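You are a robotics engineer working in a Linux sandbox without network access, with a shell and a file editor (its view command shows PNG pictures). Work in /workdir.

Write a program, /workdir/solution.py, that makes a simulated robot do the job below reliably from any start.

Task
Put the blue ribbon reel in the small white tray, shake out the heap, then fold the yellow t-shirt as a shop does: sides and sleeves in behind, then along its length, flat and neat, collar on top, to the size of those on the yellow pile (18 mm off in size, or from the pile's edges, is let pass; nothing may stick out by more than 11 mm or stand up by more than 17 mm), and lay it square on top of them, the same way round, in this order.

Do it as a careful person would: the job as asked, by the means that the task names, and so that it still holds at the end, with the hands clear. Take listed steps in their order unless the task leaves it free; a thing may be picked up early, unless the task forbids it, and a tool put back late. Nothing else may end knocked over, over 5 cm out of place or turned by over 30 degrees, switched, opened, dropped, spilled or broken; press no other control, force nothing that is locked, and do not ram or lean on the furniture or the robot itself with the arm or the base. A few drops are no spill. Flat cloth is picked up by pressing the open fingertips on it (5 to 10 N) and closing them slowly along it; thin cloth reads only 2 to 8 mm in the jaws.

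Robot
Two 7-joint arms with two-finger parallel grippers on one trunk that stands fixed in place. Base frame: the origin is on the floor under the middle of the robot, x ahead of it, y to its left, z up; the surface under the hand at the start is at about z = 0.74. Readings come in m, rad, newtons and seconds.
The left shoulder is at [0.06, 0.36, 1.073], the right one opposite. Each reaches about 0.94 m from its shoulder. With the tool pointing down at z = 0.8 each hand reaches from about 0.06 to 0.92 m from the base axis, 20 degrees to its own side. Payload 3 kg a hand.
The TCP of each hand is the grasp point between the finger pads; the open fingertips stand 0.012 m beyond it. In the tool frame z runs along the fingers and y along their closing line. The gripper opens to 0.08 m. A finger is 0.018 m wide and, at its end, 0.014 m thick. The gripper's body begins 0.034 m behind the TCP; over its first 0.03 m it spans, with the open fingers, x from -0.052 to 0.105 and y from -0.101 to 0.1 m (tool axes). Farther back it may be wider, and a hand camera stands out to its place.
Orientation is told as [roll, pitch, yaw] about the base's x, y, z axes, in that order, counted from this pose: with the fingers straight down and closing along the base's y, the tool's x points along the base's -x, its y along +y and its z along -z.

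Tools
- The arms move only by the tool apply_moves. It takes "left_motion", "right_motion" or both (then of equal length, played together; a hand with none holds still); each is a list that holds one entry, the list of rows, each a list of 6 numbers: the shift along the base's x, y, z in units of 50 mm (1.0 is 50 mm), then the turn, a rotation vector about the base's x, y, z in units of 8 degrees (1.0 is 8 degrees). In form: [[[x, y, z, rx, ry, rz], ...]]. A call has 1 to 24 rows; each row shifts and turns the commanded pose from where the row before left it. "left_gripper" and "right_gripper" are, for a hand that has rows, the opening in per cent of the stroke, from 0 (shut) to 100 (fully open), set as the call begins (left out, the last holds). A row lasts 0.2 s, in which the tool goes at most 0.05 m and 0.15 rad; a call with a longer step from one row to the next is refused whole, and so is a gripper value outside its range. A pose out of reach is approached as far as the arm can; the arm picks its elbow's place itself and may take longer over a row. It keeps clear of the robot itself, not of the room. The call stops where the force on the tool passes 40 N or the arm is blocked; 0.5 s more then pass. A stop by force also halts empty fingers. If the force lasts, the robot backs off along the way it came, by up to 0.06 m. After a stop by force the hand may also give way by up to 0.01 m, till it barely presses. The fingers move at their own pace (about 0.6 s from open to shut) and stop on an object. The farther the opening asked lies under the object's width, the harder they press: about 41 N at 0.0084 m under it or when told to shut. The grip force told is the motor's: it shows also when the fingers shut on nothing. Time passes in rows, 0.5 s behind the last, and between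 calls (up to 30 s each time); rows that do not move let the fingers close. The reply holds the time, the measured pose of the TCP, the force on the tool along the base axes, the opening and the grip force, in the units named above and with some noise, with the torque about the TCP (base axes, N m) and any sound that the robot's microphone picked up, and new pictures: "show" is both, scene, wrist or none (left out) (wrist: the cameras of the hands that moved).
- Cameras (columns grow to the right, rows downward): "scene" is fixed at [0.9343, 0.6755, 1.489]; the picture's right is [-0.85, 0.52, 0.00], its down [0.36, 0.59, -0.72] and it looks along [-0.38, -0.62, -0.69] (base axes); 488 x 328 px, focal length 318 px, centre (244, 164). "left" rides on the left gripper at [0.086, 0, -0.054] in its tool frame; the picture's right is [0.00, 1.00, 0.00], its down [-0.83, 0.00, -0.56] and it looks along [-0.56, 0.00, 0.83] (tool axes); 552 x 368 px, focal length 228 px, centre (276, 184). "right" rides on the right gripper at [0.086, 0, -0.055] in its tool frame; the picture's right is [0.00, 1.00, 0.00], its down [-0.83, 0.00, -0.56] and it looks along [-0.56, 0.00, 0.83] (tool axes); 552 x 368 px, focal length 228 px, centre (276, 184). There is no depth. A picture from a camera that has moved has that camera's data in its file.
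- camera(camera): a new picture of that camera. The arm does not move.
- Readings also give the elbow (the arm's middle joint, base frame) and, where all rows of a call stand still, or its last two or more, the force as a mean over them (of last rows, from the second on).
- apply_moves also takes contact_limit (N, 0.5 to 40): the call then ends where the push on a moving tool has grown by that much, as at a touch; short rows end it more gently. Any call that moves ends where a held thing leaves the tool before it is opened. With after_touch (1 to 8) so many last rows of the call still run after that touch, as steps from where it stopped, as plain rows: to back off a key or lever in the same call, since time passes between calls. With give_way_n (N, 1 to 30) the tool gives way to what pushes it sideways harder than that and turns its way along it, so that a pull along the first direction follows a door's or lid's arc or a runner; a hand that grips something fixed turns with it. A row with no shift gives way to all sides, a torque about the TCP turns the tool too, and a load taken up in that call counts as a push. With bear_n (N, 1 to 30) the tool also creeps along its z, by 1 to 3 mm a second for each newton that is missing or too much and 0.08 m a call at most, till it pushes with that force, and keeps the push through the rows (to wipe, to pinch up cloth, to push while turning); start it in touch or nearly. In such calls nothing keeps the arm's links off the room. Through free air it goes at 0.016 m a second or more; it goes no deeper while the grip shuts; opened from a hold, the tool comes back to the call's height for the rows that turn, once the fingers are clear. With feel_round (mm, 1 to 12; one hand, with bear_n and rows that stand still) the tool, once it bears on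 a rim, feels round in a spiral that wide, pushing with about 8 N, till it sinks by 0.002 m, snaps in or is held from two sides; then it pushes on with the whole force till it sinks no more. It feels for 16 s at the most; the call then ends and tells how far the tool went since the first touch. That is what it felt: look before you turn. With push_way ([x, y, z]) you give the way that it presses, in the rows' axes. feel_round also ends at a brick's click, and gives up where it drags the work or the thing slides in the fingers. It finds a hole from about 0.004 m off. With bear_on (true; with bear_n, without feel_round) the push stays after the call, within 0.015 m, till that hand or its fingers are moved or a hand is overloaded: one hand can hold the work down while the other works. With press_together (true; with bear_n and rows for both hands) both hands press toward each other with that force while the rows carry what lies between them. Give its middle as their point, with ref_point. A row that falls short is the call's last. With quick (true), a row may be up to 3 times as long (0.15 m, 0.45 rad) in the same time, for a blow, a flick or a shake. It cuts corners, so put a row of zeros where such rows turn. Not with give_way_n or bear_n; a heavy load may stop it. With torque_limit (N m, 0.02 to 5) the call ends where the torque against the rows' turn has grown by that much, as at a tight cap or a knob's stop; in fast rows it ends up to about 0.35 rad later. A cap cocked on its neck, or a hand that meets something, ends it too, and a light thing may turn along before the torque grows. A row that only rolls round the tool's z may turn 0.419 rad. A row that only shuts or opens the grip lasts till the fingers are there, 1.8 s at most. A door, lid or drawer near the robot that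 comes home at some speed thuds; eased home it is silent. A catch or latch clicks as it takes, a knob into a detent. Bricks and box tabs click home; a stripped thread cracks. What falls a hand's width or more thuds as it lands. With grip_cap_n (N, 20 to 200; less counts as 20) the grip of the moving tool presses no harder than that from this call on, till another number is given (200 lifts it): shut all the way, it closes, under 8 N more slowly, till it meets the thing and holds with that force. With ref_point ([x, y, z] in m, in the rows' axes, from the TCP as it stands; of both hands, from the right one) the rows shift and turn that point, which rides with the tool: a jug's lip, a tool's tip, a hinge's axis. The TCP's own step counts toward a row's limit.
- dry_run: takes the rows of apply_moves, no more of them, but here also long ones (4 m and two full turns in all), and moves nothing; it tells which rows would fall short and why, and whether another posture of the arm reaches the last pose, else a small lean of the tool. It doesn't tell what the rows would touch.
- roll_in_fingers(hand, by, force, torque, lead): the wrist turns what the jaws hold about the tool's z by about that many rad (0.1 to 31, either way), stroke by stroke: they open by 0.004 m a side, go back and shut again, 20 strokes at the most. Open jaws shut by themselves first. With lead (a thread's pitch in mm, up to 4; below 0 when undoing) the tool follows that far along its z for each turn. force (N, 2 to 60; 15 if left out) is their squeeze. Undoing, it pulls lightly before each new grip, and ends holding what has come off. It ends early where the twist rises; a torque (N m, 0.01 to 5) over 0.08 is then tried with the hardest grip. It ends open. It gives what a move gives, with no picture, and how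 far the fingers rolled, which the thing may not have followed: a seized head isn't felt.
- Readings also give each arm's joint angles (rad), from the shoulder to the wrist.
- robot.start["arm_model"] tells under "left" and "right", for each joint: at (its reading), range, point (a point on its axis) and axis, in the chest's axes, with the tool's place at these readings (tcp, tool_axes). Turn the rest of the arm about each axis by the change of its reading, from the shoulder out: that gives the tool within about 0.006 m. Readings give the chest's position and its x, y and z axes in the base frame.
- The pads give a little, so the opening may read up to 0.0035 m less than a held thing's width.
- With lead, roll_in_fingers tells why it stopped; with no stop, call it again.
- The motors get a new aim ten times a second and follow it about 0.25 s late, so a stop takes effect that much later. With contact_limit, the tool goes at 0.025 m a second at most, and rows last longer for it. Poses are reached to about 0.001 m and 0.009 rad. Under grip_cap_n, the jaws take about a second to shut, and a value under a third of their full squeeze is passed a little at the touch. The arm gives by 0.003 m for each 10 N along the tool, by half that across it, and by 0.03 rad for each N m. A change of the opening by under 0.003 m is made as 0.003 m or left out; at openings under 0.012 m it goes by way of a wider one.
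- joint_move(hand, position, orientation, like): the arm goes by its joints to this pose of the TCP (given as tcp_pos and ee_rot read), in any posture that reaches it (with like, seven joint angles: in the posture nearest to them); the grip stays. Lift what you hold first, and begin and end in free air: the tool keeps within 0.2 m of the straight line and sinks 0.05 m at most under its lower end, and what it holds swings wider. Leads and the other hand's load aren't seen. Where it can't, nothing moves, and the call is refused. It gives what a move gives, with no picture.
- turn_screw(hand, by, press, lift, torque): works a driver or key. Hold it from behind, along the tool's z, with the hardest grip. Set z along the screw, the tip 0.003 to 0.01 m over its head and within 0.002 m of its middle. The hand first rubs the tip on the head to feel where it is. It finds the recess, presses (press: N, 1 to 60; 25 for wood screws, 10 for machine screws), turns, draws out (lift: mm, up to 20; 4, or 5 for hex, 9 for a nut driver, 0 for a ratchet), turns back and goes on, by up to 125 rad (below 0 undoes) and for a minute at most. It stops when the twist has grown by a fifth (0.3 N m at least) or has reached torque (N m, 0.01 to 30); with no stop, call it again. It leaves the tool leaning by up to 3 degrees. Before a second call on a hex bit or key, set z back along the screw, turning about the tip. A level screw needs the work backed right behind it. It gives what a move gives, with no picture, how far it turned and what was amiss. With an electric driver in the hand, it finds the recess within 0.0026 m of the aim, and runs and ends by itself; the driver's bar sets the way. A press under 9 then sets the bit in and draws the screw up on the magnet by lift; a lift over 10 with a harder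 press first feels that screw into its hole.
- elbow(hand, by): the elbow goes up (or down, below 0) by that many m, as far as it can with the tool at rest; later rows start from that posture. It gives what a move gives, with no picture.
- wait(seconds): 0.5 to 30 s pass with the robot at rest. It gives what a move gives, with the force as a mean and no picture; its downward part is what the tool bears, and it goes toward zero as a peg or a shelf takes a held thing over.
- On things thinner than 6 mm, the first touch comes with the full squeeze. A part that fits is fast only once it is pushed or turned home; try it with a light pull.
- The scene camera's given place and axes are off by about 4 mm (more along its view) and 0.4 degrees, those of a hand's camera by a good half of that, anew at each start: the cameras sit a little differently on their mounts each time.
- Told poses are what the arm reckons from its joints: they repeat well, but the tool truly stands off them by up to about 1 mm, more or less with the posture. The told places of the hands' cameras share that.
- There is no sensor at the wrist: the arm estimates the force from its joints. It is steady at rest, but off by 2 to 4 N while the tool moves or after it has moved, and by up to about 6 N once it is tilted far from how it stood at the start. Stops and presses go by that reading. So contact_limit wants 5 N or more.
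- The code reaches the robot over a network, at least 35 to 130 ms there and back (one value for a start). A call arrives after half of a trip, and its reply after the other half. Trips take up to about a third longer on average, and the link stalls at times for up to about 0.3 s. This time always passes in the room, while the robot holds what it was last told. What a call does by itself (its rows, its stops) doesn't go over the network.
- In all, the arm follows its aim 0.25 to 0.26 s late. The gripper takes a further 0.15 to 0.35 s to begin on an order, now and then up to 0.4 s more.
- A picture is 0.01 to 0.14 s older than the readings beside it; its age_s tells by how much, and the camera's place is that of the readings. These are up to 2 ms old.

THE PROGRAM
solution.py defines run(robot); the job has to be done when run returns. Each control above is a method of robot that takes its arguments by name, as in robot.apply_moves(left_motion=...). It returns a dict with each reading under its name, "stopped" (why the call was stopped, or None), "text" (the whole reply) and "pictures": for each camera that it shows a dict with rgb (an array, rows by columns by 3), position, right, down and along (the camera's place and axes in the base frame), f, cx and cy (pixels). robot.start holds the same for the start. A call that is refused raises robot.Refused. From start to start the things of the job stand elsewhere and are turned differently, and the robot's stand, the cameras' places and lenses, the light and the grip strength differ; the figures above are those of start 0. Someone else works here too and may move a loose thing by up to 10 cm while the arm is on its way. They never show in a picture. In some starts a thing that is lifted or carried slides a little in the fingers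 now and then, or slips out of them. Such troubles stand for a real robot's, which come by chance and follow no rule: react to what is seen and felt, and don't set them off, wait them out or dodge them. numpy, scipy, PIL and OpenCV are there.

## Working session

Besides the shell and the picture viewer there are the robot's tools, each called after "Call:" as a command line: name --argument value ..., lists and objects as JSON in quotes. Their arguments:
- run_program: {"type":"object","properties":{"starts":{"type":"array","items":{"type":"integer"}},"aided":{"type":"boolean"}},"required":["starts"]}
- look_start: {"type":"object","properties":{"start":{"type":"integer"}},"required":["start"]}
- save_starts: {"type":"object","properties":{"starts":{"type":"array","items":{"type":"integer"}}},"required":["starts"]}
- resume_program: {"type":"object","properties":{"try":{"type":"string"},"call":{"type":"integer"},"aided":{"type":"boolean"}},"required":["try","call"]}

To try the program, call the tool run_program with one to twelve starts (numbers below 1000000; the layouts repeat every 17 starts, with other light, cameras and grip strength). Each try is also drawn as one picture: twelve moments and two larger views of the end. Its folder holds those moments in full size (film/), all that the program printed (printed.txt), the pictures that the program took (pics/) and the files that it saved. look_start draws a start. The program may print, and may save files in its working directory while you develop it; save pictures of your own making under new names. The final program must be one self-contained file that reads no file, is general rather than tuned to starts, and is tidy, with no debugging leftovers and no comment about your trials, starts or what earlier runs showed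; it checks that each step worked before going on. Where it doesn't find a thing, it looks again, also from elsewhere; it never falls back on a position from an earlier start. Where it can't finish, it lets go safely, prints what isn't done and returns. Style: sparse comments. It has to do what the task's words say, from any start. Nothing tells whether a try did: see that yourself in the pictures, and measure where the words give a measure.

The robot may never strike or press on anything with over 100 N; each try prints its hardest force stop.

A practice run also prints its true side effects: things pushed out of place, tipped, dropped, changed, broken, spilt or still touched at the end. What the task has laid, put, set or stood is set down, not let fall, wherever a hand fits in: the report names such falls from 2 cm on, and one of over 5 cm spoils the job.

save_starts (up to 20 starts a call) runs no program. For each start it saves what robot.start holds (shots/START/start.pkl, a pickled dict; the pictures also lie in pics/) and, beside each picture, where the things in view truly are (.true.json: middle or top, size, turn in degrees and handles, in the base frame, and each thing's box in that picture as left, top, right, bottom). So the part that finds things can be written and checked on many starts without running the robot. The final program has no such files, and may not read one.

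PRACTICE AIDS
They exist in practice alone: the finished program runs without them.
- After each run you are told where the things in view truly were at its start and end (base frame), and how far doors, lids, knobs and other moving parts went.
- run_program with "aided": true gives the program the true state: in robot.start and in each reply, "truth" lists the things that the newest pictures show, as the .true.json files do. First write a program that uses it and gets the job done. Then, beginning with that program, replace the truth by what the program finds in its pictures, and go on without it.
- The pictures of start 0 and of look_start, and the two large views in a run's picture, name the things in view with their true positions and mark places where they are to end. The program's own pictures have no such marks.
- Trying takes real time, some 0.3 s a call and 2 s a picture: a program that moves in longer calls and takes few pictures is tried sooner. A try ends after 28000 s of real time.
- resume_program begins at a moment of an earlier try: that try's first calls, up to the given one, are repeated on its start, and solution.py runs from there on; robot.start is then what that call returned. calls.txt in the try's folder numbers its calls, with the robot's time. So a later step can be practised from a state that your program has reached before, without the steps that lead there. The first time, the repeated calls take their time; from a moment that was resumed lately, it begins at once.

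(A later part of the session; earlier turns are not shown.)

```bash
cd /workdir && cat src/d_bench.py
```

```text
class Bench:
    """The table and where things stand on it."""

    def __init__(self, arms):
        self.arms = arms
        self.near = self.left = self.mat = self.pile = self.tray = None

    def views(self, y, spread=0.2, x=None):
        """Pictures from both hands, held side by side high over the table."""
        arms = self.arms
        x = max(0.46, self.near + 0.17) if x is None else x
        station = {hand: (np.array([x, y + spread * SIDE[hand], 1.22]), turned(0, -10)) for hand in HANDS}
        try:
            arms.rise(HANDS, 0.88, 100)
            arms.move(station, grip=100)
        except Trouble:
            for hand in HANDS:
                arms.reset(hand)
            arms.move(station, grip=100)
        arms.right_elbows()
        return [arms.picture(hand) for hand in HANDS]

    def park(self, hand):
        self.arms.rise([hand], 0.9)
        self.arms.move({hand: (np.array([0.44, 0.5 * SIDE[hand], 1.08]), turned())})

    def top(self, margin=0.0):
        """Where the table is, on the map."""
        x, y = GRID[..., 0], GRID[..., 1]
        return (x > self.near + margin) & (x < self.near + 0.75) & (y < self.left - margin)

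    def note_pile(self, pictures):
        found = sorted(filter(None, map(find_pile, pictures)), key=lambda pile: -pile[2])
        found = [pile for pile in found if pile[2] > found[0][2] - 0.1]
        if found:
            yaw = bearing(sum(heading(mat.yaw) for mat, _, _ in found))
            self.mat = Box(np.mean([mat.centre for mat, _, _ in found], 0), yaw, MAT_SIZE)
            middle = np.mean([top.centre for _, top, _ in found], 0)
            self.pile = Box((middle + self.mat.centre) / 2, yaw, found[0][1].size)
        return bool(found)

    def survey(self):
        for x, y in ((0.45, 0), (0.5, -0.15), (0.42, 0.15)):
            pictures = self.views(y, 0.28, x)
            if self.note_pile(pictures):
                maps = [Map(picture, TABLE) for picture in pictures]
                x, y = self.mat.centre
                self.left = find_edge(maps, 1, (y + 0.17, 0.8), (x - 0.15, x + 0.5))
                self.near = self.left and find_edge(maps, 0, (x, 0.15), (-0.6, self.left))
                if self.near:
                    return pictures
        raise Trouble("the pile and the table's edges were not found")

    def look_at_pile(self, expected=None):
        x, y = self.mat.centre if expected is None else expected
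        for pictures in (lambda: self.views(np.clip(y, -0.25, 0.25), 0.16, max(x, 0.46)), lambda: self.views(0, 0.28)):
            pictures = pictures()
            if self.note_pile(pictures):
                return pictures
        raise Trouble("the pile was lost from sight")

    def look_for_tray(self, pictures):
        region = self.top(-0.03) & ~painted(corners(self.mat, 0.02))
        for y in (None, -0.35, 0.0):
            if y is not None:
                pictures = self.views(y, 0.25)
            for picture in pictures[::-1]:
                self.tray = find_tray(picture, region) or self.tray
                if self.tray:
                    return
        raise Trouble("the tray was not found")

    def shirt_in(self, pictures):
        """The loose shirt's patch on the table and its print; None if it does not show."""
        maps = [Map(picture, TABLE + 0.004) for picture in pictures]
        for view, picture in zip(maps, pictures):
            eye, top = picture["position"], corners(self.pile, 0.016)
            shadow = eye[:2] + (top - eye[:2]) * (eye[2] - TABLE) / (eye[2] - PILE_TOP)
            view.seen &= ~painted(cv2.convexHull(np.vstack([top, shadow]).astype("f4"))[:, 0])
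        cloth = agreed(maps, lambda view: view.yellow | view.pink) & self.top(-0.04)
        lines = outlines(grown(grown(grown(cloth, 0.004), -0.008), 0.004), 0.008)
        if not lines:
            return None
        mask = painted(lines[0])
        return mask, agreed(maps, lambda view: view.pink) & mask

    def look_at_shirt(self, y, spread=0.2, x=None):
        for place in ((y, spread, x), (0.1, 0.28), (-0.25, 0.28)):
            pictures = self.views(*place)
            self.note_pile(pictures)
            found = self.shirt_in(pictures)
            if found:
                return found
        raise Trouble("the shirt was not found")

    def crowding(self, points):
        """By how much a hand would lack room to pinch at the points."""
        return np.max([self.near + 0.015 - points[..., 0], points[..., 1] - self.left + 0.02,
                       0.11 - distance_to(self.pile, points), 0.04 - distance_to(self.tray, points),
                       0 * points[..., 0]], 0)


class Reel:
    hand = "right"

    def __init__(self, bench):
        self.bench, self.arms = bench, bench.arms

    def seen_in(self, picture, region):
        """Where the reel stands, on the pile or on the table; None if it is not seen."""
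        on_pile = painted(corners(self.bench.pile, 0.005))
        found = [(find_reel(picture, z + REEL_HEIGHT, region & part), z)
                 for z, part in ((PILE_TOP, on_pile), (TABLE, ~grown(on_pile, 0.02)))]
        (point, score), z = max(found, key=lambda item: item[0][1])
        return at(point, z) if score > 0.35 else None

    def in_tray(self, picture):
        inside = painted(corners(self.bench.tray, -0.02))
        return find_reel(picture, TABLE + 0.004 + REEL_HEIGHT, inside)[1] > 0.35

    def over(self, point, lean, height):
        rotation = turned(bearing(from_shoulder(self.hand, point)), lean)
        return {self.hand: (point + rotation.apply(UP) * height, rotation)}

    def pick(self, reel, lean):
        arms, hand = self.arms, self.hand
        for height in (0.13, 0.05, 0.05, 0.05):
            arms.move(self.over(reel + 0.015 * UP, lean, height), grip=100)
            seen = self.seen_in(arms.picture(hand), length(GRID - reel[:2]) < 0.16)
            if seen is None:
                raise Trouble("the reel was lost from sight")
            moved, reel = length(seen - reel), seen
            if height < 0.1 and moved < 0.01:
                break
        arms.move(*[self.over(reel + 0.015 * UP, lean, height) for height in (0.03, 0)], step=0.025)
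        arms.grip([hand], 0)
        self.check_grip()

    def check_grip(self):
        if not 0.018 < self.arms.gap(self.hand) < 0.056:
            raise Trouble("the reel is not in the hand")

    def put(self, lean):
        arms, hand, bench = self.arms, self.hand, self.bench
        z = TABLE + 0.019
        arms.rise([hand], 0.89)
        for _ in range(4):
            arms.move(self.over(at(bench.tray.centre, z), lean, 0.14))
            self.check_grip()
            bench.tray = find_tray(arms.picture(hand), length(GRID - bench.tray.centre) < 0.25, True) or bench.tray
            goal = at(bench.tray.centre, z)
            arms.move(self.over(goal, lean, 0.05))
            view = Map(arms.picture(hand), TABLE + 0.016, held=True)
            if view.grey[view.seen & painted(corners(bench.tray, -0.012))].mean() > 0.8:
                break
        else:
            raise Trouble("the tray was lost from sight")
        arms.move(self.over(goal + 0.014 * UP, lean, 0), step=0.025)
        arms.play({hand: [np.r_[-0.004 * UP, 0, 0, 0]] * 5}, contact_limit=5)
        arms.grip([hand], 80)
        arms.move(self.over(goal, lean, 0.16))

    def move_to_tray(self):
        bench, hand = self.bench, self.hand
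        pictures = bench.survey()
        for _ in range(5):
            bench.look_for_tray(pictures)
            if any(map(self.in_tray, pictures)):
                return
            found = [self.seen_in(picture, bench.top(-0.03)) for picture in pictures]
            reel = next((point for point in found if point is not None), None)
            try:
                if reel is None:
                    raise Trouble("the reel was not found")
                goal = self.over(at(bench.tray.centre, TABLE + 0.02), np.arange(19), 0)[hand]
                lean = np.argmin(np.maximum(strain(hand, *goal), 0.97))
                bench.park(other(hand))
                self.pick(reel, lean)
                self.put(lean)
                if self.in_tray(self.arms.picture(hand)):
                    return
            except Trouble as trouble:
                print("Trying the reel again:", trouble)
            pictures = bench.views(-0.1, 0.28)
            bench.note_pile(pictures)
        raise Trouble("the reel did not get into the tray")


class Mat:
    """Slides the mat with the pile on it, out of the way, up to the shirt and home again.

    The shirt is folded across the table with its collar to one side, and the pile is turned to match.
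    """

    GAP = 0.025

    def __init__(self, bench):
        self.bench, self.arms = bench, bench.arms
        self.home = bench.mat
        x = max(0.48, bench.near + 0.14)
        run = SHIRT_LENGTH / 2 + self.GAP + MAT_SIZE[0] / 2
        right = self.clear_of_tray(Box(np.array([x, 0.19 - run]), 90, MAT_SIZE), [0, 1]).centre[1]
        places = {1: min(right + run + 0.005, bench.left - 0.255),
                  -1: np.clip(-0.195, corners(bench.tray)[:, 1].max() + 0.26, bench.left - 0.09 - run)}
        self.side = min(places, key=lambda side: abs(places[side] - 0.195 * side) - 0.015 * side)
        self.folding_place = np.array([x, places[self.side]])
        self.zone = min(0.15, bench.left - 0.3) if self.side > 0 else min(-0.15, bench.left - 0.565)
        self.aside = self.clear_of_tray(Box(np.array([x, self.zone - 0.48 * self.side]), 90 * self.side, MAT_SIZE))
        midway = bearing(heading(self.home.yaw) + heading(self.aside.yaw))
        self.corner = max(CORNERS, key=lambda corner: (corner @ axes(midway))[1])

    def clear_of_tray(self, mat, way=(-1, 0)):
        tray = self.bench.tray
        while min(distance_to(mat, corners(tray)).min(), distance_to(tray, corners(mat)).min()) < 0.032:
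            mat = mat._replace(centre=mat.centre + 0.003 * np.array(way))
        return mat

    def cage(self, mat, out=0.0, up=0.0):
        """The hands with two opposite corners of the mat between their fingertips."""
        station = {}
        for hand in HANDS:
            corner = self.corner * SIDE[hand]
            inward = -unit(corner @ axes(mat.yaw))
            tips = placed(mat, corner * MAT_SIZE / 2) + inward * (0.0035 - out)
            _, rotation = level(hand, at(tips, TABLE + TIP), bearing(inward), 11, -10, 11)
            station[hand] = at(tips, TABLE + 0.0033 + up) + rotation.apply(UP) * TIP, rotation
        return station

    def slide(self, *way):
        arms, mat = self.arms, self.bench.mat
        arms.move(self.cage(mat, 0.04, 0.2), self.cage(mat, 0.012, 0.07), self.cage(mat, 0.012, 0.025), grip=35)
        arms.move(self.cage(mat, 0.012), step=0.012)
        stations = [self.cage(mat, 0.006), self.cage(mat)]
        for goal in way:
            shift, turn = goal.centre - mat.centre, wrap(goal.yaw - mat.yaw)
            count = int(1 + max(length(shift) / 0.05, abs(turn) / 7))
            stations += [self.cage(Box(mat.centre + shift * part, mat.yaw + turn * part, MAT_SIZE))
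                         for part in np.linspace(0, 1, count + 1)[1:]]
            mat = goal
        arms.move(*stations, step=0.026)
        arms.move(self.cage(mat, 0.015, 0.003), self.cage(mat, 0.03, 0.06), self.cage(mat, 0.04, 0.15))

    def bring(self, goal, shift=0.012, turn=3):
        """Slide the mat until it is seen to stand at the goal."""
        bench = self.bench
        for _ in range(4):
            mat = bench.mat
            if length(mat.centre - goal.centre) < shift and abs(wrap(mat.yaw - goal.yaw)) < turn:
                return
            near, far = sorted((mat, goal), key=lambda box: distance_to(bench.tray, box.centre))
            part = 0.4 if abs(wrap(mat.yaw - goal.yaw)) > 20 else 1
            via = near._replace(centre=near.centre + [0, part * (far.centre - near.centre)[1]])
            try:
                self.slide(via, goal)
            except Trouble as trouble:
                print("Trying the mat again:", trouble)
            bench.look_at_pile(goal.centre)
        if length(bench.mat.centre - goal.centre) > 2 * shift or abs(wrap(bench.mat.yaw - goal.yaw)) > 2 * turn:
            raise Trouble("the mat did not get to its place")

    def in_the_way(self, mask):
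        midway = (self.bench.mat.centre + self.aside.centre) / 2
        return length(GRID[mask] - self.aside.centre).min() < 0.3 or length(GRID[mask] - midway).min() < 0.18

    def free_spot(self, hand):
        """Where a heap can wait while the mat is moved."""
        bench = self.bench
        spots = GRID[::10, ::10][bench.top(0.15)[::10, ::10]]
        spots = spots[(length(from_shoulder(hand, spots)) < 0.72) & (spots[:, 0] > 0.42)
                      & ((spots[:, 1] - bench.mat.centre[1]) * self.side > 0) & (np.abs(spots[:, 1] - self.zone) < 0.35)]
        held = placed(bench.mat, self.corner * SIDE[hand] * (MAT_SIZE / 2 + 0.03))
        room = np.min([distance_to(bench.mat, spots), distance_to(bench.tray, spots), length(spots - held)], 0)
        return spots[np.argmax(room)]

    def bring_aside(self):
        self.bring(self.aside, 0.02, 6)

    def bring_to(self, strip):
        """Stand the pile in line with the strip, beyond its hem."""
        centre = placed(strip, [-(strip.size[0] + MAT_SIZE[0]) / 2 - self.GAP, 0])
        centre[1] = min(centre[1], self.bench.left - 0.07)
        self.bring(self.clear_of_tray(Box(centre, strip.yaw, MAT_SIZE)))

    def bring_home(self):
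        self.bring(self.home, 0.018, 8)
```

```bash
cd /workdir && cat src/e_shirt.py src/f_run.py dev/hook.py dev/build.sh dev/e29.py dev/off.py
```

```text
# Pairs of marks to hang the shirt by (the second on the same or the other side), how far it then hangs down,
# and how much less neatly it lies afterwards.
HOLDS = (("shoulder", "hem", 1, 0.37, 0.0), ("shoulder", "corner", 1, 0.39, 0.1), ("cuff", "corner", 1, 0.44, 0.6),
         ("corner", "corner", -1, 0.46, 0.0), ("cuff", "cuff", -1, 0.38, 0.7))
LINE_DROP = 0.37
VEE = 20


def bar(middle, width, angle=0.0, lean=0.0, towards=0.0):
    """Both hands side by side, their cameras outwards."""
    return {hand: (middle + at(heading(angle + 90), 0) * SIDE[hand] * width / 2,
                   turned(angle - 90 * SIDE[hand], lean, towards)) for hand in HANDS}


class Shirt:
    def __init__(self, bench, mat):
        self.bench, self.arms, self.mat = bench, bench.arms, mat
        self.side, self.zone = mat.side, mat.zone
        self.guesses = 0
        self.kept = 0

    def lift_by_tip(self, hand, mask):
        """Pick the shirt up by a tip with one hand and shake it."""
        arms, bench = self.arms, self.bench
        line = outlines(mask)[0]
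        reach = strain(hand, np.column_stack([line, np.full(len(line), TABLE)]), turned())
        score = sharpness(mask, line) - 20 * bench.crowding(line) - 6 * np.maximum(reach - 1, 0)
        spot = inside_tip(mask, line[np.argmax(score)])
        pose = level(hand, at(spot, TABLE + TIP), bearing(from_shoulder(hand, spot)))
        bench.park(other(hand))
        arms.pinch({hand: pose}, 70, clear=0.03)
        top = np.array([bench.near + 0.2, min(spot[1], bench.left - 0.15), 1.38])
        arms.carry(*[{hand: (point, turned(-20 * SIDE[hand]))} for point in (at(spot, 0.9), at(top, 1.15), top)])
        arms.shake([hand], 3)

    def set_down(self, hand, spot):
        self.arms.carry({hand: (at(spot, 1.36), turned(-20 * SIDE[hand]))})
        self.arms.move({hand: (at(spot, TABLE + 0.07), turned(-20 * SIDE[hand]))})
        self.arms.grip([hand], 70)

    def trail(self, hand):
        """Lay the shirt, hanging from one hand, out in a line."""
        near, side = self.bench.near, SIDE[hand]
        first = np.array([max(near + 0.04, 0.32), self.zone - 0.24 * side, 1.33])
        last = np.array([min(near + 0.44, 0.74), self.zone + 0.22 * side, TABLE + 0.035])
        self.arms.carry({hand: (first, turned(-38 * side))})
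        self.arms.carry({hand: (last, None)}, step=0.035)
        self.arms.grip([hand], 70)

    def pair_poses(self, left, right):
        """Poses that pinch across the line between two spots, and how awkward they are."""
        angle = wrap(bearing(left - right) - 90)
        poses = {hand: level(hand, at(spot, TABLE + TIP), angle - 90 * SIDE[hand])
                 for hand, spot in zip(HANDS, (left, right))}
        cost = sum(40 * max(strain(hand, *pose) - 1, 0) + 40 * self.bench.crowding(pose[0][:2])
                   for hand, pose in poses.items())
        return poses, cost + abs(angle) / 500 + 0.3 * max(abs(angle) - 108, 0) + 50 * max(0.25 - length(left - right), 0)

    def take(self, poses, opening=45):
        self.arms.move(lifted(poses, 0.96), grip=opening)
        self.arms.pinch(poses, opening)

    def span(self):
        left, right = self.arms.position("left"), self.arms.position("right")
        return (left + right) / 2, length(left - right), wrap(bearing(left - right) - 90)

    def hang(self, top, most):
        """Lift the shirt by both hands, draw it taut and shake it out; returns the hands' spacing."""
        middle, width, angle = self.span()
        self.arms.carry(*[bar(at(middle + (top - middle) * part, TABLE + (top[2] - TABLE) * up), width, angle * (1 - part))
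                          for part, up in ((0, 0.25), (0.3, 0.55), (0.65, 0.8), (1, 1))])
        if most > width + 0.015:
            count = int(np.ceil((most - width) / 0.02))
            hand = hand_on(-np.sign(top[1]))
            row = np.array([0, SIDE[hand] * (most - width) / count, 0, 0, 0, 0])
            taut = self.arms.play({hand: [row] * count}, contact_limit=7)
            width = self.span()[1] - (0.015 if taut else 0)
            self.arms.carry(bar(top, width))
        self.arms.shake(HANDS)
        return width

    def lay(self, end, way, width, drop, lean=0):
        """Draw the hanging shirt down onto the table, away from the robot (way 1) or towards it (-1)."""
        first = np.array([max(0.27, end[0] - way * (drop + 0.04)), end[1], TABLE + drop + 0.025])
        self.arms.carry(*[bar(first, width)] * 5, step=0.04)
        back = 90 + 90 * way
        self.arms.carry(bar(at(first + (at(end, 0) - first) * 0.6, first[2] - 0.67 * (first[2] - 0.785)), width),
                        bar(at(end - [way * 0.04, 0], TABLE + 0.045), width, 0, lean / 2, back),
                        bar(at(end, TABLE + 0.03), width, 0, lean, back), step=0.035)

    def stroke_off(self, way):
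        """Let go of a fold, stroking it outwards."""
        arms = self.arms
        arms.grip(HANDS, 30)
        upright = {hand: (arms.position(hand) + at(way * 0.02, 0.11), turned(-90 * SIDE[hand])) for hand in HANDS}
        arms.move(arms.shifted(at(way * 0.04, 0)), arms.shifted(at(way * 0.045, 0.035)), upright, step=0.03)

    def spread(self, poses, most, drop):
        """One round of shaking out: take two points, let the shirt hang and lay it out afresh."""
        arms, near = self.arms, self.bench.near
        self.take(poses, 50)
        far = max(near + 0.04, 0.34) + drop
        width = self.hang(np.array([max(far - drop + 0.03, 0.4), self.zone, TABLE + drop + 0.07]), most)
        aside = abs(self.zone) + 0.36 - width / 2
        far = min(far, 0.83, 0.06 + np.sqrt(0.86 ** 2 - aside ** 2))
        self.lay(np.array([far, self.zone]), 1, width, drop)
        arms.grip(HANDS, 55)
        arms.move(arms.shifted([0.015, 0, 0.05]), arms.shifted([0.015, 0, 0.11]))

    def spread_by_tips(self, mask):
        """Take what look like two corners: the ends of a line of cloth, or a held corner and the trailing one."""
        line = outlines(mask)[0][::3]
        apart = length(line[:, None] - line)
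        if apart.max() < 0.42 or self.guesses >= 3:
            self.guesses = self.kept = 0
            hand = hand_on(self.side)
            self.lift_by_tip(hand, mask)
            return self.trail(hand)
        if self.kept:
            old, new = farthest(line, [0.8, self.kept]), farthest(line, [-1, 0.35 * self.kept])
        else:
            old, new = sorted(line[list(np.unravel_index(apart.argmax(), apart.shape))], key=lambda tip: -tip[0])
        old, new = inside_tip(mask, old), inside_tip(mask, new)
        choices = {1: self.pair_poses(new, old), -1: self.pair_poses(old, new)}
        kept = min(choices, key=lambda side: choices[side][1])
        self.guesses += 1
        if choices[kept][1] > 3:
            self.guesses = 3
            return self.spread_by_tips(mask)
        self.spread(choices[kept][0], 0.62, 0.44)
        self.kept = kept

    def best_hold(self, grasps, face_up):
        """The hold that best leads on to a shirt lying face up with its collar to the chosen side."""
        choices = []
        for first, second, same, drop, untidy in HOLDS:
            for side in (1, -1):
                pair = grasps[first, side], grasps[second, side * same]
                for left, right in (pair, pair[::-1]):
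                    across = unit(left.own - right.own)
                    turns_over = (left.own + right.own) @ [across[1], -across[0]] < 0
                    collar = across[0] * self.side
                    rounds = 2.6 if collar < -0.7 else 1.3 if collar < 0.7 else float(face_up == turns_over)
                    poses, awkward = self.pair_poses(left.spot, right.spot)
                    doubt = left.doubt + right.doubt
                    choices.append((rounds + untidy + awkward + 3 * doubt, doubt + awkward / 4,
                                    (poses, length(left.own - right.own), drop)))
        return min(choices, key=lambda choice: choice[0])[1:]

    def fold_near_side(self, poses, most):
        """Lift the shirt by the line of the fold, so that the side hangs behind it, and lay it on that side."""
        x, y = self.mat.folding_place
        y -= 0.01 * self.side
        self.take(poses)
        width = self.hang(np.array([x + 0.06, y, TABLE + LINE_DROP + 0.06]), most)
        self.lay(np.array([x - FOLD, y]), -1, width, LINE_DROP, 22)
        self.stroke_off(np.array([-1.0, 0]))

    def look_closely(self):
        x, y = self.mat.folding_place
        return self.bench.look_at_shirt(y, 0.17, x + 0.03)

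    def fold_far_side(self):
        """Tuck the far side under in the same way; returns the strip."""
        near = self.side
        mask, _ = self.look_closely()
        lie = fit_shirt(mask, folded(near))
        edge, stray = edge_line(mask, lie, near)
        ends = np.array([MARKS["shoulder"][0][0], MARKS["hem"][0][0]])
        offsets = near * np.polyval(edge, ends)
        if lie.overlap < 0.89 or stray > 0.01 or np.abs(offsets - FOLD - 0.005).max() > 0.018:
            raise Trouble("the first side is not folded neatly")
        spots = [inside_edge(mask, placed(lie, [end, near * (offset - STRIP_WIDTH)]), np.sign(end) * heading(lie.yaw))
                 for end, offset in zip(ends, offsets)]
        self.take(self.pair_poses(*sorted(spots, key=lambda spot: -spot[1]))[0])
        middle, width, angle = self.span()
        inward = -heading(angle)
        path = ((0.01, 0.05, 0), (0.08, 0.135, 0), (0.15, 0.175, 0), (0.19, 0.175, 0), (0.19, 0.175, 0),
                (0.17, 0.15, 0), (0.10, 0.09, 6), (0.04, 0.045, 15), (0.005, 0.031, 22))
        self.arms.carry(*[bar(at(middle[:2] + inward * way, TABLE + up), width + 0.004, angle, lean, angle + 180)
                          for way, up, lean in path], step=0.028)
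        self.stroke_off(-inward)
        strip, stray = find_strip(self.look_closely()[0], lie.yaw)
        if stray > 0.011 or abs(strip.size[1] - STRIP_WIDTH - 0.006) > 0.013 or strip.size[0] < SHIRT_LENGTH - 0.025:
            raise Trouble("the sides are not folded neatly")
        return strip

    def work_on(self, mask, flower):
        """Take the next step with the shirt as it lies; returns the strip once both sides are folded."""
        if area(mask) < 0.085:
            return self.spread_by_tips(mask)
        lie = fit_shirt(mask)
        grasps = {(mark, side): find_grasp(mask, lie, mark, side) for mark in MARKS for side in (1, -1)}
        face_up = area(flower) > 0.0005
        line = grasps["shoulder", self.side], grasps["hem", self.side]
        if face_up and heading(lie.yaw)[1] * self.side > 0.6 and lie.overlap > 0.76:
            poses, awkward = self.pair_poses(*[grasp.spot for grasp in line[::self.side]])
            if max(grasp.doubt for grasp in line) < 0.25 and awkward < 1:
                self.guesses = self.kept = 0
                self.fold_near_side(poses, length(line[0].own - line[1].own))
                return self.fold_far_side()
        doubt, hold = self.best_hold(grasps, face_up)
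        if doubt > 1.1:
            return self.spread_by_tips(mask)
        self.guesses = self.kept = 0
        return self.spread(*hold)

    def let_go(self):
        """Lay down whatever a hand still holds, and open both."""
        arms = self.arms
        holders = [hand for hand in HANDS if arms.holding([hand]) and arms.position(hand)[2] > TABLE + 0.15]
        try:
            if len(holders) == 1:
                self.bench.park(other(holders[0]))
                arms.rise(holders, 1.3)
                self.trail(holders[0])
            elif holders:
                arms.move({hand: (at(arms.position(hand), TABLE + 0.1), None) for hand in HANDS})
        except Trouble as trouble:
            print("Letting go where the hands are:", trouble)
        self.kept = 0
        arms.grip(HANDS, 70)

    def make_room(self):
        """Clear the table for spreading the shirt."""
        hand = hand_on(self.side)
        for _ in range(4):
            mask, _ = self.bench.look_at_shirt(0.1, 0.25)
            if not self.mat.in_the_way(mask):
                break
            try:
                self.lift_by_tip(hand, mask)
                self.set_down(hand, self.mat.free_spot(hand))
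            except Trouble as trouble:
                print("Trying the heap again:", trouble)
                self.arms.grip([hand], 70)
        self.mat.bring_aside()

    def shake_out_and_fold_sides(self):
        for _ in range(16):
            mask, flower = self.bench.look_at_shirt(self.zone)
            try:
                strip = self.work_on(mask, flower)
                if strip:
                    return strip
            except Trouble as trouble:
                print("Shaking the shirt out again:", trouble)
                self.let_go()
        raise Trouble("the shirt would not lie flat")

    def tandem(self, middle, yaw, aside=0.0):
        """Both hands across the strip, one behind the other, leaning apart so that the wrists have room."""
        outward = heading(yaw - 90 * self.side)
        far, near = hand_on(-self.side), hand_on(self.side)
        points = {far: middle + at(outward * 0.0875, 0), near: middle - at(outward * 0.0875, 0)}

        def station(lean):
            leans = {far: (bearing(-outward), lean), near: (bearing(outward), VEE - lean)}
            return {hand: (points[hand], turned(0, aside, -90 * SIDE[hand]) * turned(*leans[hand])) for hand in HANDS}

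        return min(map(station, sorted(range(VEE - 23, 24), key=lambda lean: abs(lean - VEE / 2))),
                   key=lambda poses: sum(max(strain(hand, *poses[hand]) - 0.97, 0) ** 2 for hand in HANDS))

    def length_fold_path(self, strip, pile):
        """From the strip's middle back over the collar half, then forwards until the fold lies on the pile's."""
        end = placed(pile, [0.012 - PILE_SIZE[0] / 2, 0])
        run, turn = length(end - strip.centre), wrap(pile.yaw - strip.yaw)
        stations = []
        for way, z in ((-0.005, 0.79), (-0.05, 0.86), (-0.1, 0.91), (-0.03, 0.915), (0.09, 0.9), (0.18, 0.868),
                       (0.3, 0.862), (run - 0.06, 0.852), (run, PILE_TOP + 0.043)):
            part = np.clip((way - 0.05) / 0.2, 0, 1)
            point = (1 - part) * placed(strip, [-way, 0]) + part * (end + heading(pile.yaw) * (run - way))
            stations.append(self.tandem(at(point, z), strip.yaw + turn * part, 4 if z < 0.8 else 8))
        return stations

    def fold_onto_pile(self, strip):
        """Fold the strip along its length, the hem half under, and draw it onto the pile."""
        arms = self.arms
        self.mat.bring_to(strip)
        pile = self.bench.pile
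        poses = self.tandem(at(strip.centre, TABLE + TIP), strip.yaw)

        def apart(station, by):
            return {hand: (point + [0, by * SIDE[hand], 0], rotation) for hand, (point, rotation) in station.items()}

        arms.move(apart(lifted(poses, 1.03), 0.16), apart(lifted(poses, 0.9), 0.13), lifted(poses, 0.87), grip=55)
        arms.pinch(poses, 55, clear=0.025)
        arms.carry(*self.length_fold_path(strip, pile), step=0.028)
        arms.grip(HANDS, 40)
        onward = -0.02 * heading(pile.yaw)
        clear = arms.shifted(at(onward, 0.09))
        arms.move(arms.shifted(at(onward, 0.005)), clear, step=0.03)
        arms.move(apart(clear, 0.14))


def run(robot):
    arms = Arms(robot)
    bench = Bench(arms)
    Reel(bench).move_to_tray()
    mat = Mat(bench)
    shirt = Shirt(bench, mat)
    shirt.make_room()
    strip = shirt.shake_out_and_fold_sides()
    shirt.fold_onto_pile(strip)
    bench.look_at_pile()
    mat.bring_home()


import builtins, os, time
_log = open('log.txt', 'a')
_T0 = time.time()
def print(*a, **k): builtins.print(*a, **k, file=_log, flush=True)
def startno(): return int(os.getcwd().split('start')[-1].split('_')[0])
_n = [0]
class Spy:
    def __init__(s, r): s.r = r; s.Refused = r.Refused; s.start = r.start; s.truth = None
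    def __getattr__(s, name):
        def call(**k):
            r = getattr(s.r, name)(**k); _n[0] += 1
            if r.get('truth') and name == 'camera': s.truth = r['truth']
            if name == 'apply_moves':
                extra = [l for l in r['text'].split('\n') if ': [' not in l and 'finger_' not in l and not l.startswith('time') and l.strip()]
                print('  #%d t=%.1f' % (_n[0], r['time']), ' '.join('%s=%s' % (a[:7], b) for a, b in k.items() if 'motion' not in a), *['%s %s %s F%s g%.4f' % (h[0], np.round(r[h+'_tcp_pos'], 3).tolist(), np.round(np.degrees(r[h+'_ee_rot'])).astype(int).tolist(), r[h+'_ft_force'], r[h+'_finger_gap']) for h in HANDS if h+'_motion' in k], r['stopped'] or '', ' / '.join(extra)[:260])
            elif name != 'camera': print('  #%d t=%.1f %s %s' % (_n[0], r.get('time', 0), name, k if name != 'dry_run' else ''), *([r['text'][-150:].replace('\n', ' / ')] if name in ('joint_move',) else []))
            return r
        return call
def truth(arms, tag='', names=('yellow t-shirt',)):
    for t in arms.robot.truth or []:
        if t['name'] in names and 'centre' in t:
            print('TRUE', tag, t['name'], {k: t[k] for k in ('own_corners', 'neck', 'lies_open', 'top_z', 'centre', 'yaw', 'corners') if k in t}, 'real %.0f' % (time.time() - _T0))
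def dump(tag, pictures, marks=(), lines=(), z=TABLE + 0.004):
    maps = [Map(p, z) for p in pictures]
    w = sum(m.seen[..., None] * 1.0 for m in maps)
    im = np.ascontiguousarray((sum(m.rgb * m.seen[..., None] for m in maps) / np.maximum(w, 1)).astype('u1'))
    for l in lines: cv2.polylines(im, [np.round(cells(l)).astype('i4')], True, (0, 0, 255), 1)
    for p in marks: cv2.circle(im, tuple(np.round(cells(p[:2])).astype(int).tolist()), 4, (255, 0, 0), -1)
    im = im[50:420, 280:900][::-1, ::-1].copy()
    cv2.putText(im, 's%d %s' % (startno(), tag), (4, 360), 0, 0.55, (255, 255, 255), 1)
    cv2.imwrite('v%03d_%s.png' % (_n[0], tag.split()[0]), im[..., ::-1])
#!/bin/sh
cd /workdir; cat src/*.py dev/hook.py "$@" > solution.py; python3 -m py_compile solution.py && rm -rf __pycache__
def run(robot):
    global VEE
    arms = Arms(Spy(robot)); bench = Bench(arms)
    class M: pass
    for side, x, y in ((1, 0.48, 0.195), (1, 0.48, 0.235), (1, 0.54, 0.195), (-1, 0.49, -0.23)):
        m = M(); m.side, m.zone = side, 0; shirt = Shirt(bench, m)
        strip = Box(np.array([x, y]), 90 * side, np.array([0.485, 0.21])); pile = Box(placed(strip, [-0.4175, 0]), strip.yaw, PILE_SIZE)
        bench.near = 0.3; bench.views(-0.2 * side, 0.16, 0.48)
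        for VEE in (8, 14, 20, 26):
            poses = shirt.tandem(at(strip.centre, TABLE + TIP), strip.yaw)
            def apart(station, by): return {hand: (point + [0, by * SIDE[hand], 0], rotation) for hand, (point, rotation) in station.items()}
            sts = [apart(lifted(poses, 1.03), 0.16), apart(lifted(poses, 0.9), 0.13), lifted(poses, 0.87), lifted(poses, 0.76)] + shirt.length_fold_path(strip, pile)
            now = {h: stage_of(h, arms.position(h), arms.rotation(h)) for h in HANDS}
            call = {}
            for h in HANDS:
                S = [stage_of(h, *st[h]) for st in sts]
                S = list(np.linspace(now[h], S[0], 5)) + S[1:]
                S = np.array([eased(h, s) for s in S])
                call[h + '_motion'] = [(rows_between(S) / ROW_UNITS).tolist()]
                print('   ', h, np.degrees(S[7:, 3:5]).round().astype(int).tolist())
            r = robot.dry_run(**call)
            print(side, x, y, 'V', VEE, r['text'][:420].replace('\n', ' | '))
import sys,json,pickle,time,glob,os,re; sys.path.insert(0,'/workdir/dev')
from util import loadpic
from mont import mont
exec(''.join(open(f).read() for f in sorted(glob.glob('/workdir/src/*.py'))))
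def pairs(run):
    fs=sorted(glob.glob(f'/workdir/runs/{run}/pics/*.png')); out=[]
    for a,b in zip(fs,fs[1:]):
        if a.endswith('left.png') and b.endswith('right.png') and '/000_' not in a:
            A,B=loadpic(a),loadpic(b)
            if A['position'][2]>1.2 and B['position'][2]>1.2: out.append((os.path.basename(a)[:3],[A,B]))
    return out
def fake(pictures):
    job=Job.__new__(Job); f=[x for x in map(find_pile,pictures) if x]
    job.mat,job.pile=min(f,key=lambda found: np.abs(found[0].size - MAT_SIZE).sum()) if f else (None,Box(np.array([0.5,0.9]),0,np.array([.2,.2])))
    return job
def draw(tag,pictures,marks=(),lines=(),z=TABLE+0.004,crop=(30,440,400,800)):
    maps=[Map(p,z) for p in pictures]; w=sum(m.seen[...,None]*1.0 for m in maps)
    im=np.ascontiguousarray((sum(m.rgb*m.seen[...,None] for m in maps)/np.maximum(w,1)).astype('u1'))
    for l,c in zip(lines,[(0,0,255),(255,0,0),(0,150,0),(0,0,0)]): cv2.polylines(im,[np.round(cells(l)).astype('i4')],True,c,1)
    for p in marks: cv2.circle(im,tuple(np.round(cells(p[:2])).astype(int).tolist()),4,(255,0,0),-1)
    im=im[crop[0]:crop[1],crop[2]:crop[3]][::-1,::-1].copy(); cv2.putText(im,tag,(4,14),0,0.45,(255,255,255),1)
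    return im[...,::-1].copy()
```

```bash
cd /workdir && ls runs | tail -50 | tr '\n' ' ' && cat dev/util.py dev/mont.py dev/show.sh && cat /tmp/t.py
```

```text
004_start4 004_start6 005_start0 005_start13 005_start2 005_start5 005_start6 005_start8 006_start13 007_start13 008_start13 009_start13 010_start13 011_start0 011_start1 011_start10 011_start11 011_start12 011_start14 011_start15 011_start16 011_start2 011_start3 011_start8 011_start9 012_start0 012_start9 013_start0 013_start10 013_start3 013_start9 014_start9 015_start10 015_start16 015_start3 015_start9 016_start9 017_start9 018_start9 019_start9 020_start9 021_start9 022_start9 023_start9 024_start9 025_start9 026_start9 027_start9 028_start9 029_start0 import numpy as np, cv2, pickle, json
def project(p, P):
    P=np.asarray(P,float); d=P-np.asarray(p['position'])
    z=d@np.asarray(p['along'])
    return np.stack([p['cx']+p['f']*(d@np.asarray(p['right']))/z, p['cy']+p['f']*(d@np.asarray(p['down']))/z],-1), z
def ortho(p,z=0.74,x=(0.2,1.2),y=(-1.1,0.8),res=0.002):
    xs=np.arange(x[1],x[0],-res); ys=np.arange(y[1],y[0],-res)
    X,Y=np.meshgrid(xs,ys,indexing='ij')
    uv,d=project(p,np.stack([X,Y,np.full_like(X,z)],-1))
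    uv[d<0.01]=-100
    return cv2.remap(p['rgb'],(uv[...,0]-.5).astype('f4'),(uv[...,1]-.5).astype('f4'),cv2.INTER_LINEAR)
def grid(im,x,y,res,step=0.1):
    im=im.copy()
    for v in np.arange(np.ceil(x[0]/step)*step,x[1],step):
        r=int((x[1]-v)/res); cv2.line(im,(0,r),(12,r),(255,0,0),1); cv2.putText(im,'%.1f'%v,(14,r+4),0,0.4,(255,0,0))
        for w in np.arange(np.ceil(y[0]/step)*step,y[1],step):
            cv2.circle(im,(int((y[1]-w)/res),r),1,(255,0,0),-1)
    for v in np.arange(np.ceil(y[0]/step)*step,y[1],step):
        c=int((y[1]-v)/res); cv2.putText(im,'%.1f'%v,(c-12,12),0,0.4,(255,0,0))
    return im
def loadpic(path):
    p=json.load(open(path.replace('.png','.json')))
    p={k:np.array(v) if isinstance(v,list) else v for k,v in p.items()}
    p['rgb']=cv2.imread(path)[...,::-1].copy()
    return p
def save(path,im): cv2.imwrite(path,im[...,::-1] if im.ndim==3 else im)
import sys,glob,cv2,numpy as np,os
def mont(files,out='/tmp/a.png',cols=3,w=488,h=326):
    ims=[]
    for f in files:
        im=cv2.imread(f) if isinstance(f,str) else f
        s=min(w/im.shape[1],h/im.shape[0]); im=cv2.resize(im,None,fx=s,fy=s,interpolation=cv2.INTER_AREA if s<1 else cv2.INTER_CUBIC)
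        c=np.zeros((h,w,3),'u1'); c[:im.shape[0],:im.shape[1]]=im[:h,:w]
        if isinstance(f,str): cv2.putText(c,f.replace('runs/','').replace('pics/','').replace('start','s')[:-4][-34:],(3,12),0,0.42,(0,0,255),1)
        ims.append(c)
    while len(ims)%cols: ims.append(np.zeros((h,w,3),'u1'))
    cv2.imwrite(out,np.vstack([np.hstack(ims[i:i+cols]) for i in range(0,len(ims),cols)]))
if __name__=='__main__':
    mont(sys.argv[4:],cols=int(sys.argv[1]),w=int(sys.argv[2]),h=int(sys.argv[3]))
#!/bin/sh
# show.sh [run] : log and montage
cd /workdir; d=${1:+runs/$1}; d=${d:-$(ls -d runs/* | tail -1)}; date; echo $d
cut -c1-${W:-400} $d/log.txt; tail -5 $d/printed.txt | cut -c1-300
rm -f /tmp/a.png; python3 dev/mont.py ${C:-3} ${PW:-520} ${PH:-380} $(ls $d/pics/*scene.png $d/v*.png 2>/dev/null | grep -v /000_)
exec(open('/workdir/dev/off.py').read())
class A: pass
def bench_for(near,left,tray,mat,yaw):
    b=Bench(A()); b.near,b.left=near,left; b.tray=tray; b.mat=Box(np.array(mat),yaw,MAT_SIZE); b.pile=Box(np.array(mat),yaw,PILE_SIZE); return b
for s in range(17):
    T={}
    for g in glob.glob(f'/workdir/shots/{s}/pics/*.true.json'):
        j=json.load(open(g))
        for t in (j if isinstance(j,list) else j.get('things',j.get('truth',[]))): T.setdefault(t['name'],t)
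    NL={0:(.30,.53),1:(.35,.48),2:(.245,.58),3:(.245,.28),4:(.3,.53),5:(.3,.53),6:(.32,.64),7:(.35,.48),8:(.245,.58),9:(.25,.53),10:(.35,.43),11:(.35,.48),12:(.40,.48),13:(.3,.58),14:(.30,.53),15:(.35,.28),16:(.35,.48)}
    t=T['small white tray']; m=T['grey pile mat']
    b=bench_for(*NL[s],Box(np.array(t['top'][:2]),t['yaw'],np.array([.12,.12])),m['centre'][:2],m['yaw']+90)
    M=Mat(b); S=Shirt(b,M)
    heap=length(GRID-T['yellow t-shirt']['centre'][:2])<0.13
    st=lambda station: max(strain(h,*station[h]) for h in HANDS)
    strip=Box(M.folding_place,90*M.side,np.array([.485,.21])); load=M.clear_of_tray(Box(placed(strip,[-0.4175,0]),strip.yaw,MAT_SIZE))
    print(s,'side',M.side,'fold',M.folding_place.round(3),'zone %.2f'%M.zone,'aside',M.aside.centre.round(3),'load',load.centre.round(3),'corner',M.corner,'way',M.in_the_way(heap),M.free_spot(hand_on(M.side)).round(2) if M.in_the_way(heap) else '', 'cage %.2f %.2f %.2f'%(st(M.cage(b.mat)),st(M.cage(M.aside)),st(M.cage(load))),'tandem %.2f'%st(S.tandem(at(strip.centre,.752),strip.yaw)),np.round([st(x) for x in S.length_fold_path(strip,load)],2))
```

```bash
cd /workdir && cat runs/029*/log.txt | grep -v '^    ' | cut -c1-420 | head -40
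```

```text
  #1 t=1.1 wait {'seconds': 0.5}
  #2 t=4.2 left_gr=100.0 right_g=100.0 l [0.481, -0.039, 1.22] [0, 10, 0] F[0.1, 0.2, -0.8] g0.0800 r [0.48, -0.36, 1.22] [0, 10, 0] F[2.2, -0.3, -0.3] g0.0800  
1 0.48 0.195 V 8 left hand would fall short: row 6, 13, 14, 15 (row 6: the arm would meet the other arm; short by 0.021 m and 0.0 rad; another posture of the arm reaches the last pose)
1 0.48 0.195 V 14 every row is in reach
1 0.48 0.195 V 20 every row is in reach
1 0.48 0.195 V 26 every row is in reach
  #5 t=6.7 left_gr=100.0 right_g=100.0 l [0.48, -0.04, 1.22] [0, 10, 0] F[1.6, 1.1, 0.5] g0.0800 r [0.48, -0.36, 1.22] [0, 10, 0] F[2.3, -0.3, -0.4] g0.0800  
1 0.48 0.235 V 8 right hand would fall short: row 7 (row 7: the arm would meet the other arm; short by 0.05 m and 0.0 rad; another posture of the arm reaches the last pose)
1 0.48 0.235 V 14 left hand would fall short: row 9, 10, 11, 12, 13, 14, 15, 16 (row 9: joint 6, 7 at its end (1 is at the shoulder); short by 0.015 m and 0.035 rad; another posture of the arm reaches the last pose)
1 0.48 0.235 V 20 left hand would fall short: row 9, 10 (row 9: the arm would meet the robot's body; short by 0.035 m and 0.105 rad; another posture of the arm reaches the last pose)
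1 0.48 0.235 V 26 left hand would fall short: row 9 (row 9: the arm would meet the robot's body; short by 0.035 m and 0.105 rad; another posture of the arm reaches the last pose)
  #8 t=8.3 left_gr=100.0 right_g=100.0 l [0.48, -0.04, 1.22] [0, 10, 0] F[0.8, 1.0, 0.2] g0.0800 r [0.48, -0.36, 1.22] [-1, 10, 0] F[1.8, -0.6, -0.8] g0.0800  
1 0.54 0.195 V 8 left hand would fall short: row 7, 10, 13, 14, 15 (row 7: the arm would meet the other arm; short by 0.063 m and 0.0 rad; another posture of the arm reaches the last pose) | right hand would fall short: row 7 (row 7: the arm would meet the other arm; short by 0.087 m and 0.0 rad; another posture of the arm reaches the last pose)
1 0.54 0.195 V 14 left hand would fall short: row 10 (row 10: the arm would meet the other arm; short by 0.046 m and 0.0 rad; another posture of the arm reaches the last pose)
1 0.54 0.195 V 20 left hand would fall short: row 10 (row 10: the arm would meet the other arm; short by 0.024 m and 0.0 rad; another posture of the arm reaches the last pose)
1 0.54 0.195 V 26 every row is in reach
  #11 t=12.3 left_gr=100.0 right_g=100.0 l [0.48, 0.358, 1.22] [0, 10, 0] F[0.0, 1.1, -0.7] g0.0800 r [0.48, 0.039, 1.221] [0, 10, 0] F[1.4, -1.0, 0.2] g0.0800  
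-1 0.49 -0.23 V 8 every row is in reach
-1 0.49 -0.23 V 14 right hand would fall short: row 10, 11, 12, 13, 14, 15, 16 (row 10: joint 6, 7 at its end (1 is at the shoulder); short by 0.072 m and 0.035 rad; another posture of the arm reaches the last pose)
-1 0.49 -0.23 V 20 right hand would fall short: row 9 (row 9: the arm would meet the robot's body; short by 0.027 m and 0.07 rad; another posture of the arm reaches the last pose)
-1 0.49 -0.23 V 26 right hand would fall short: row 9, 16 (row 9: the arm would meet the robot's body; short by 0.027 m and 0.07 rad; another posture of the arm reaches the last pose)
```

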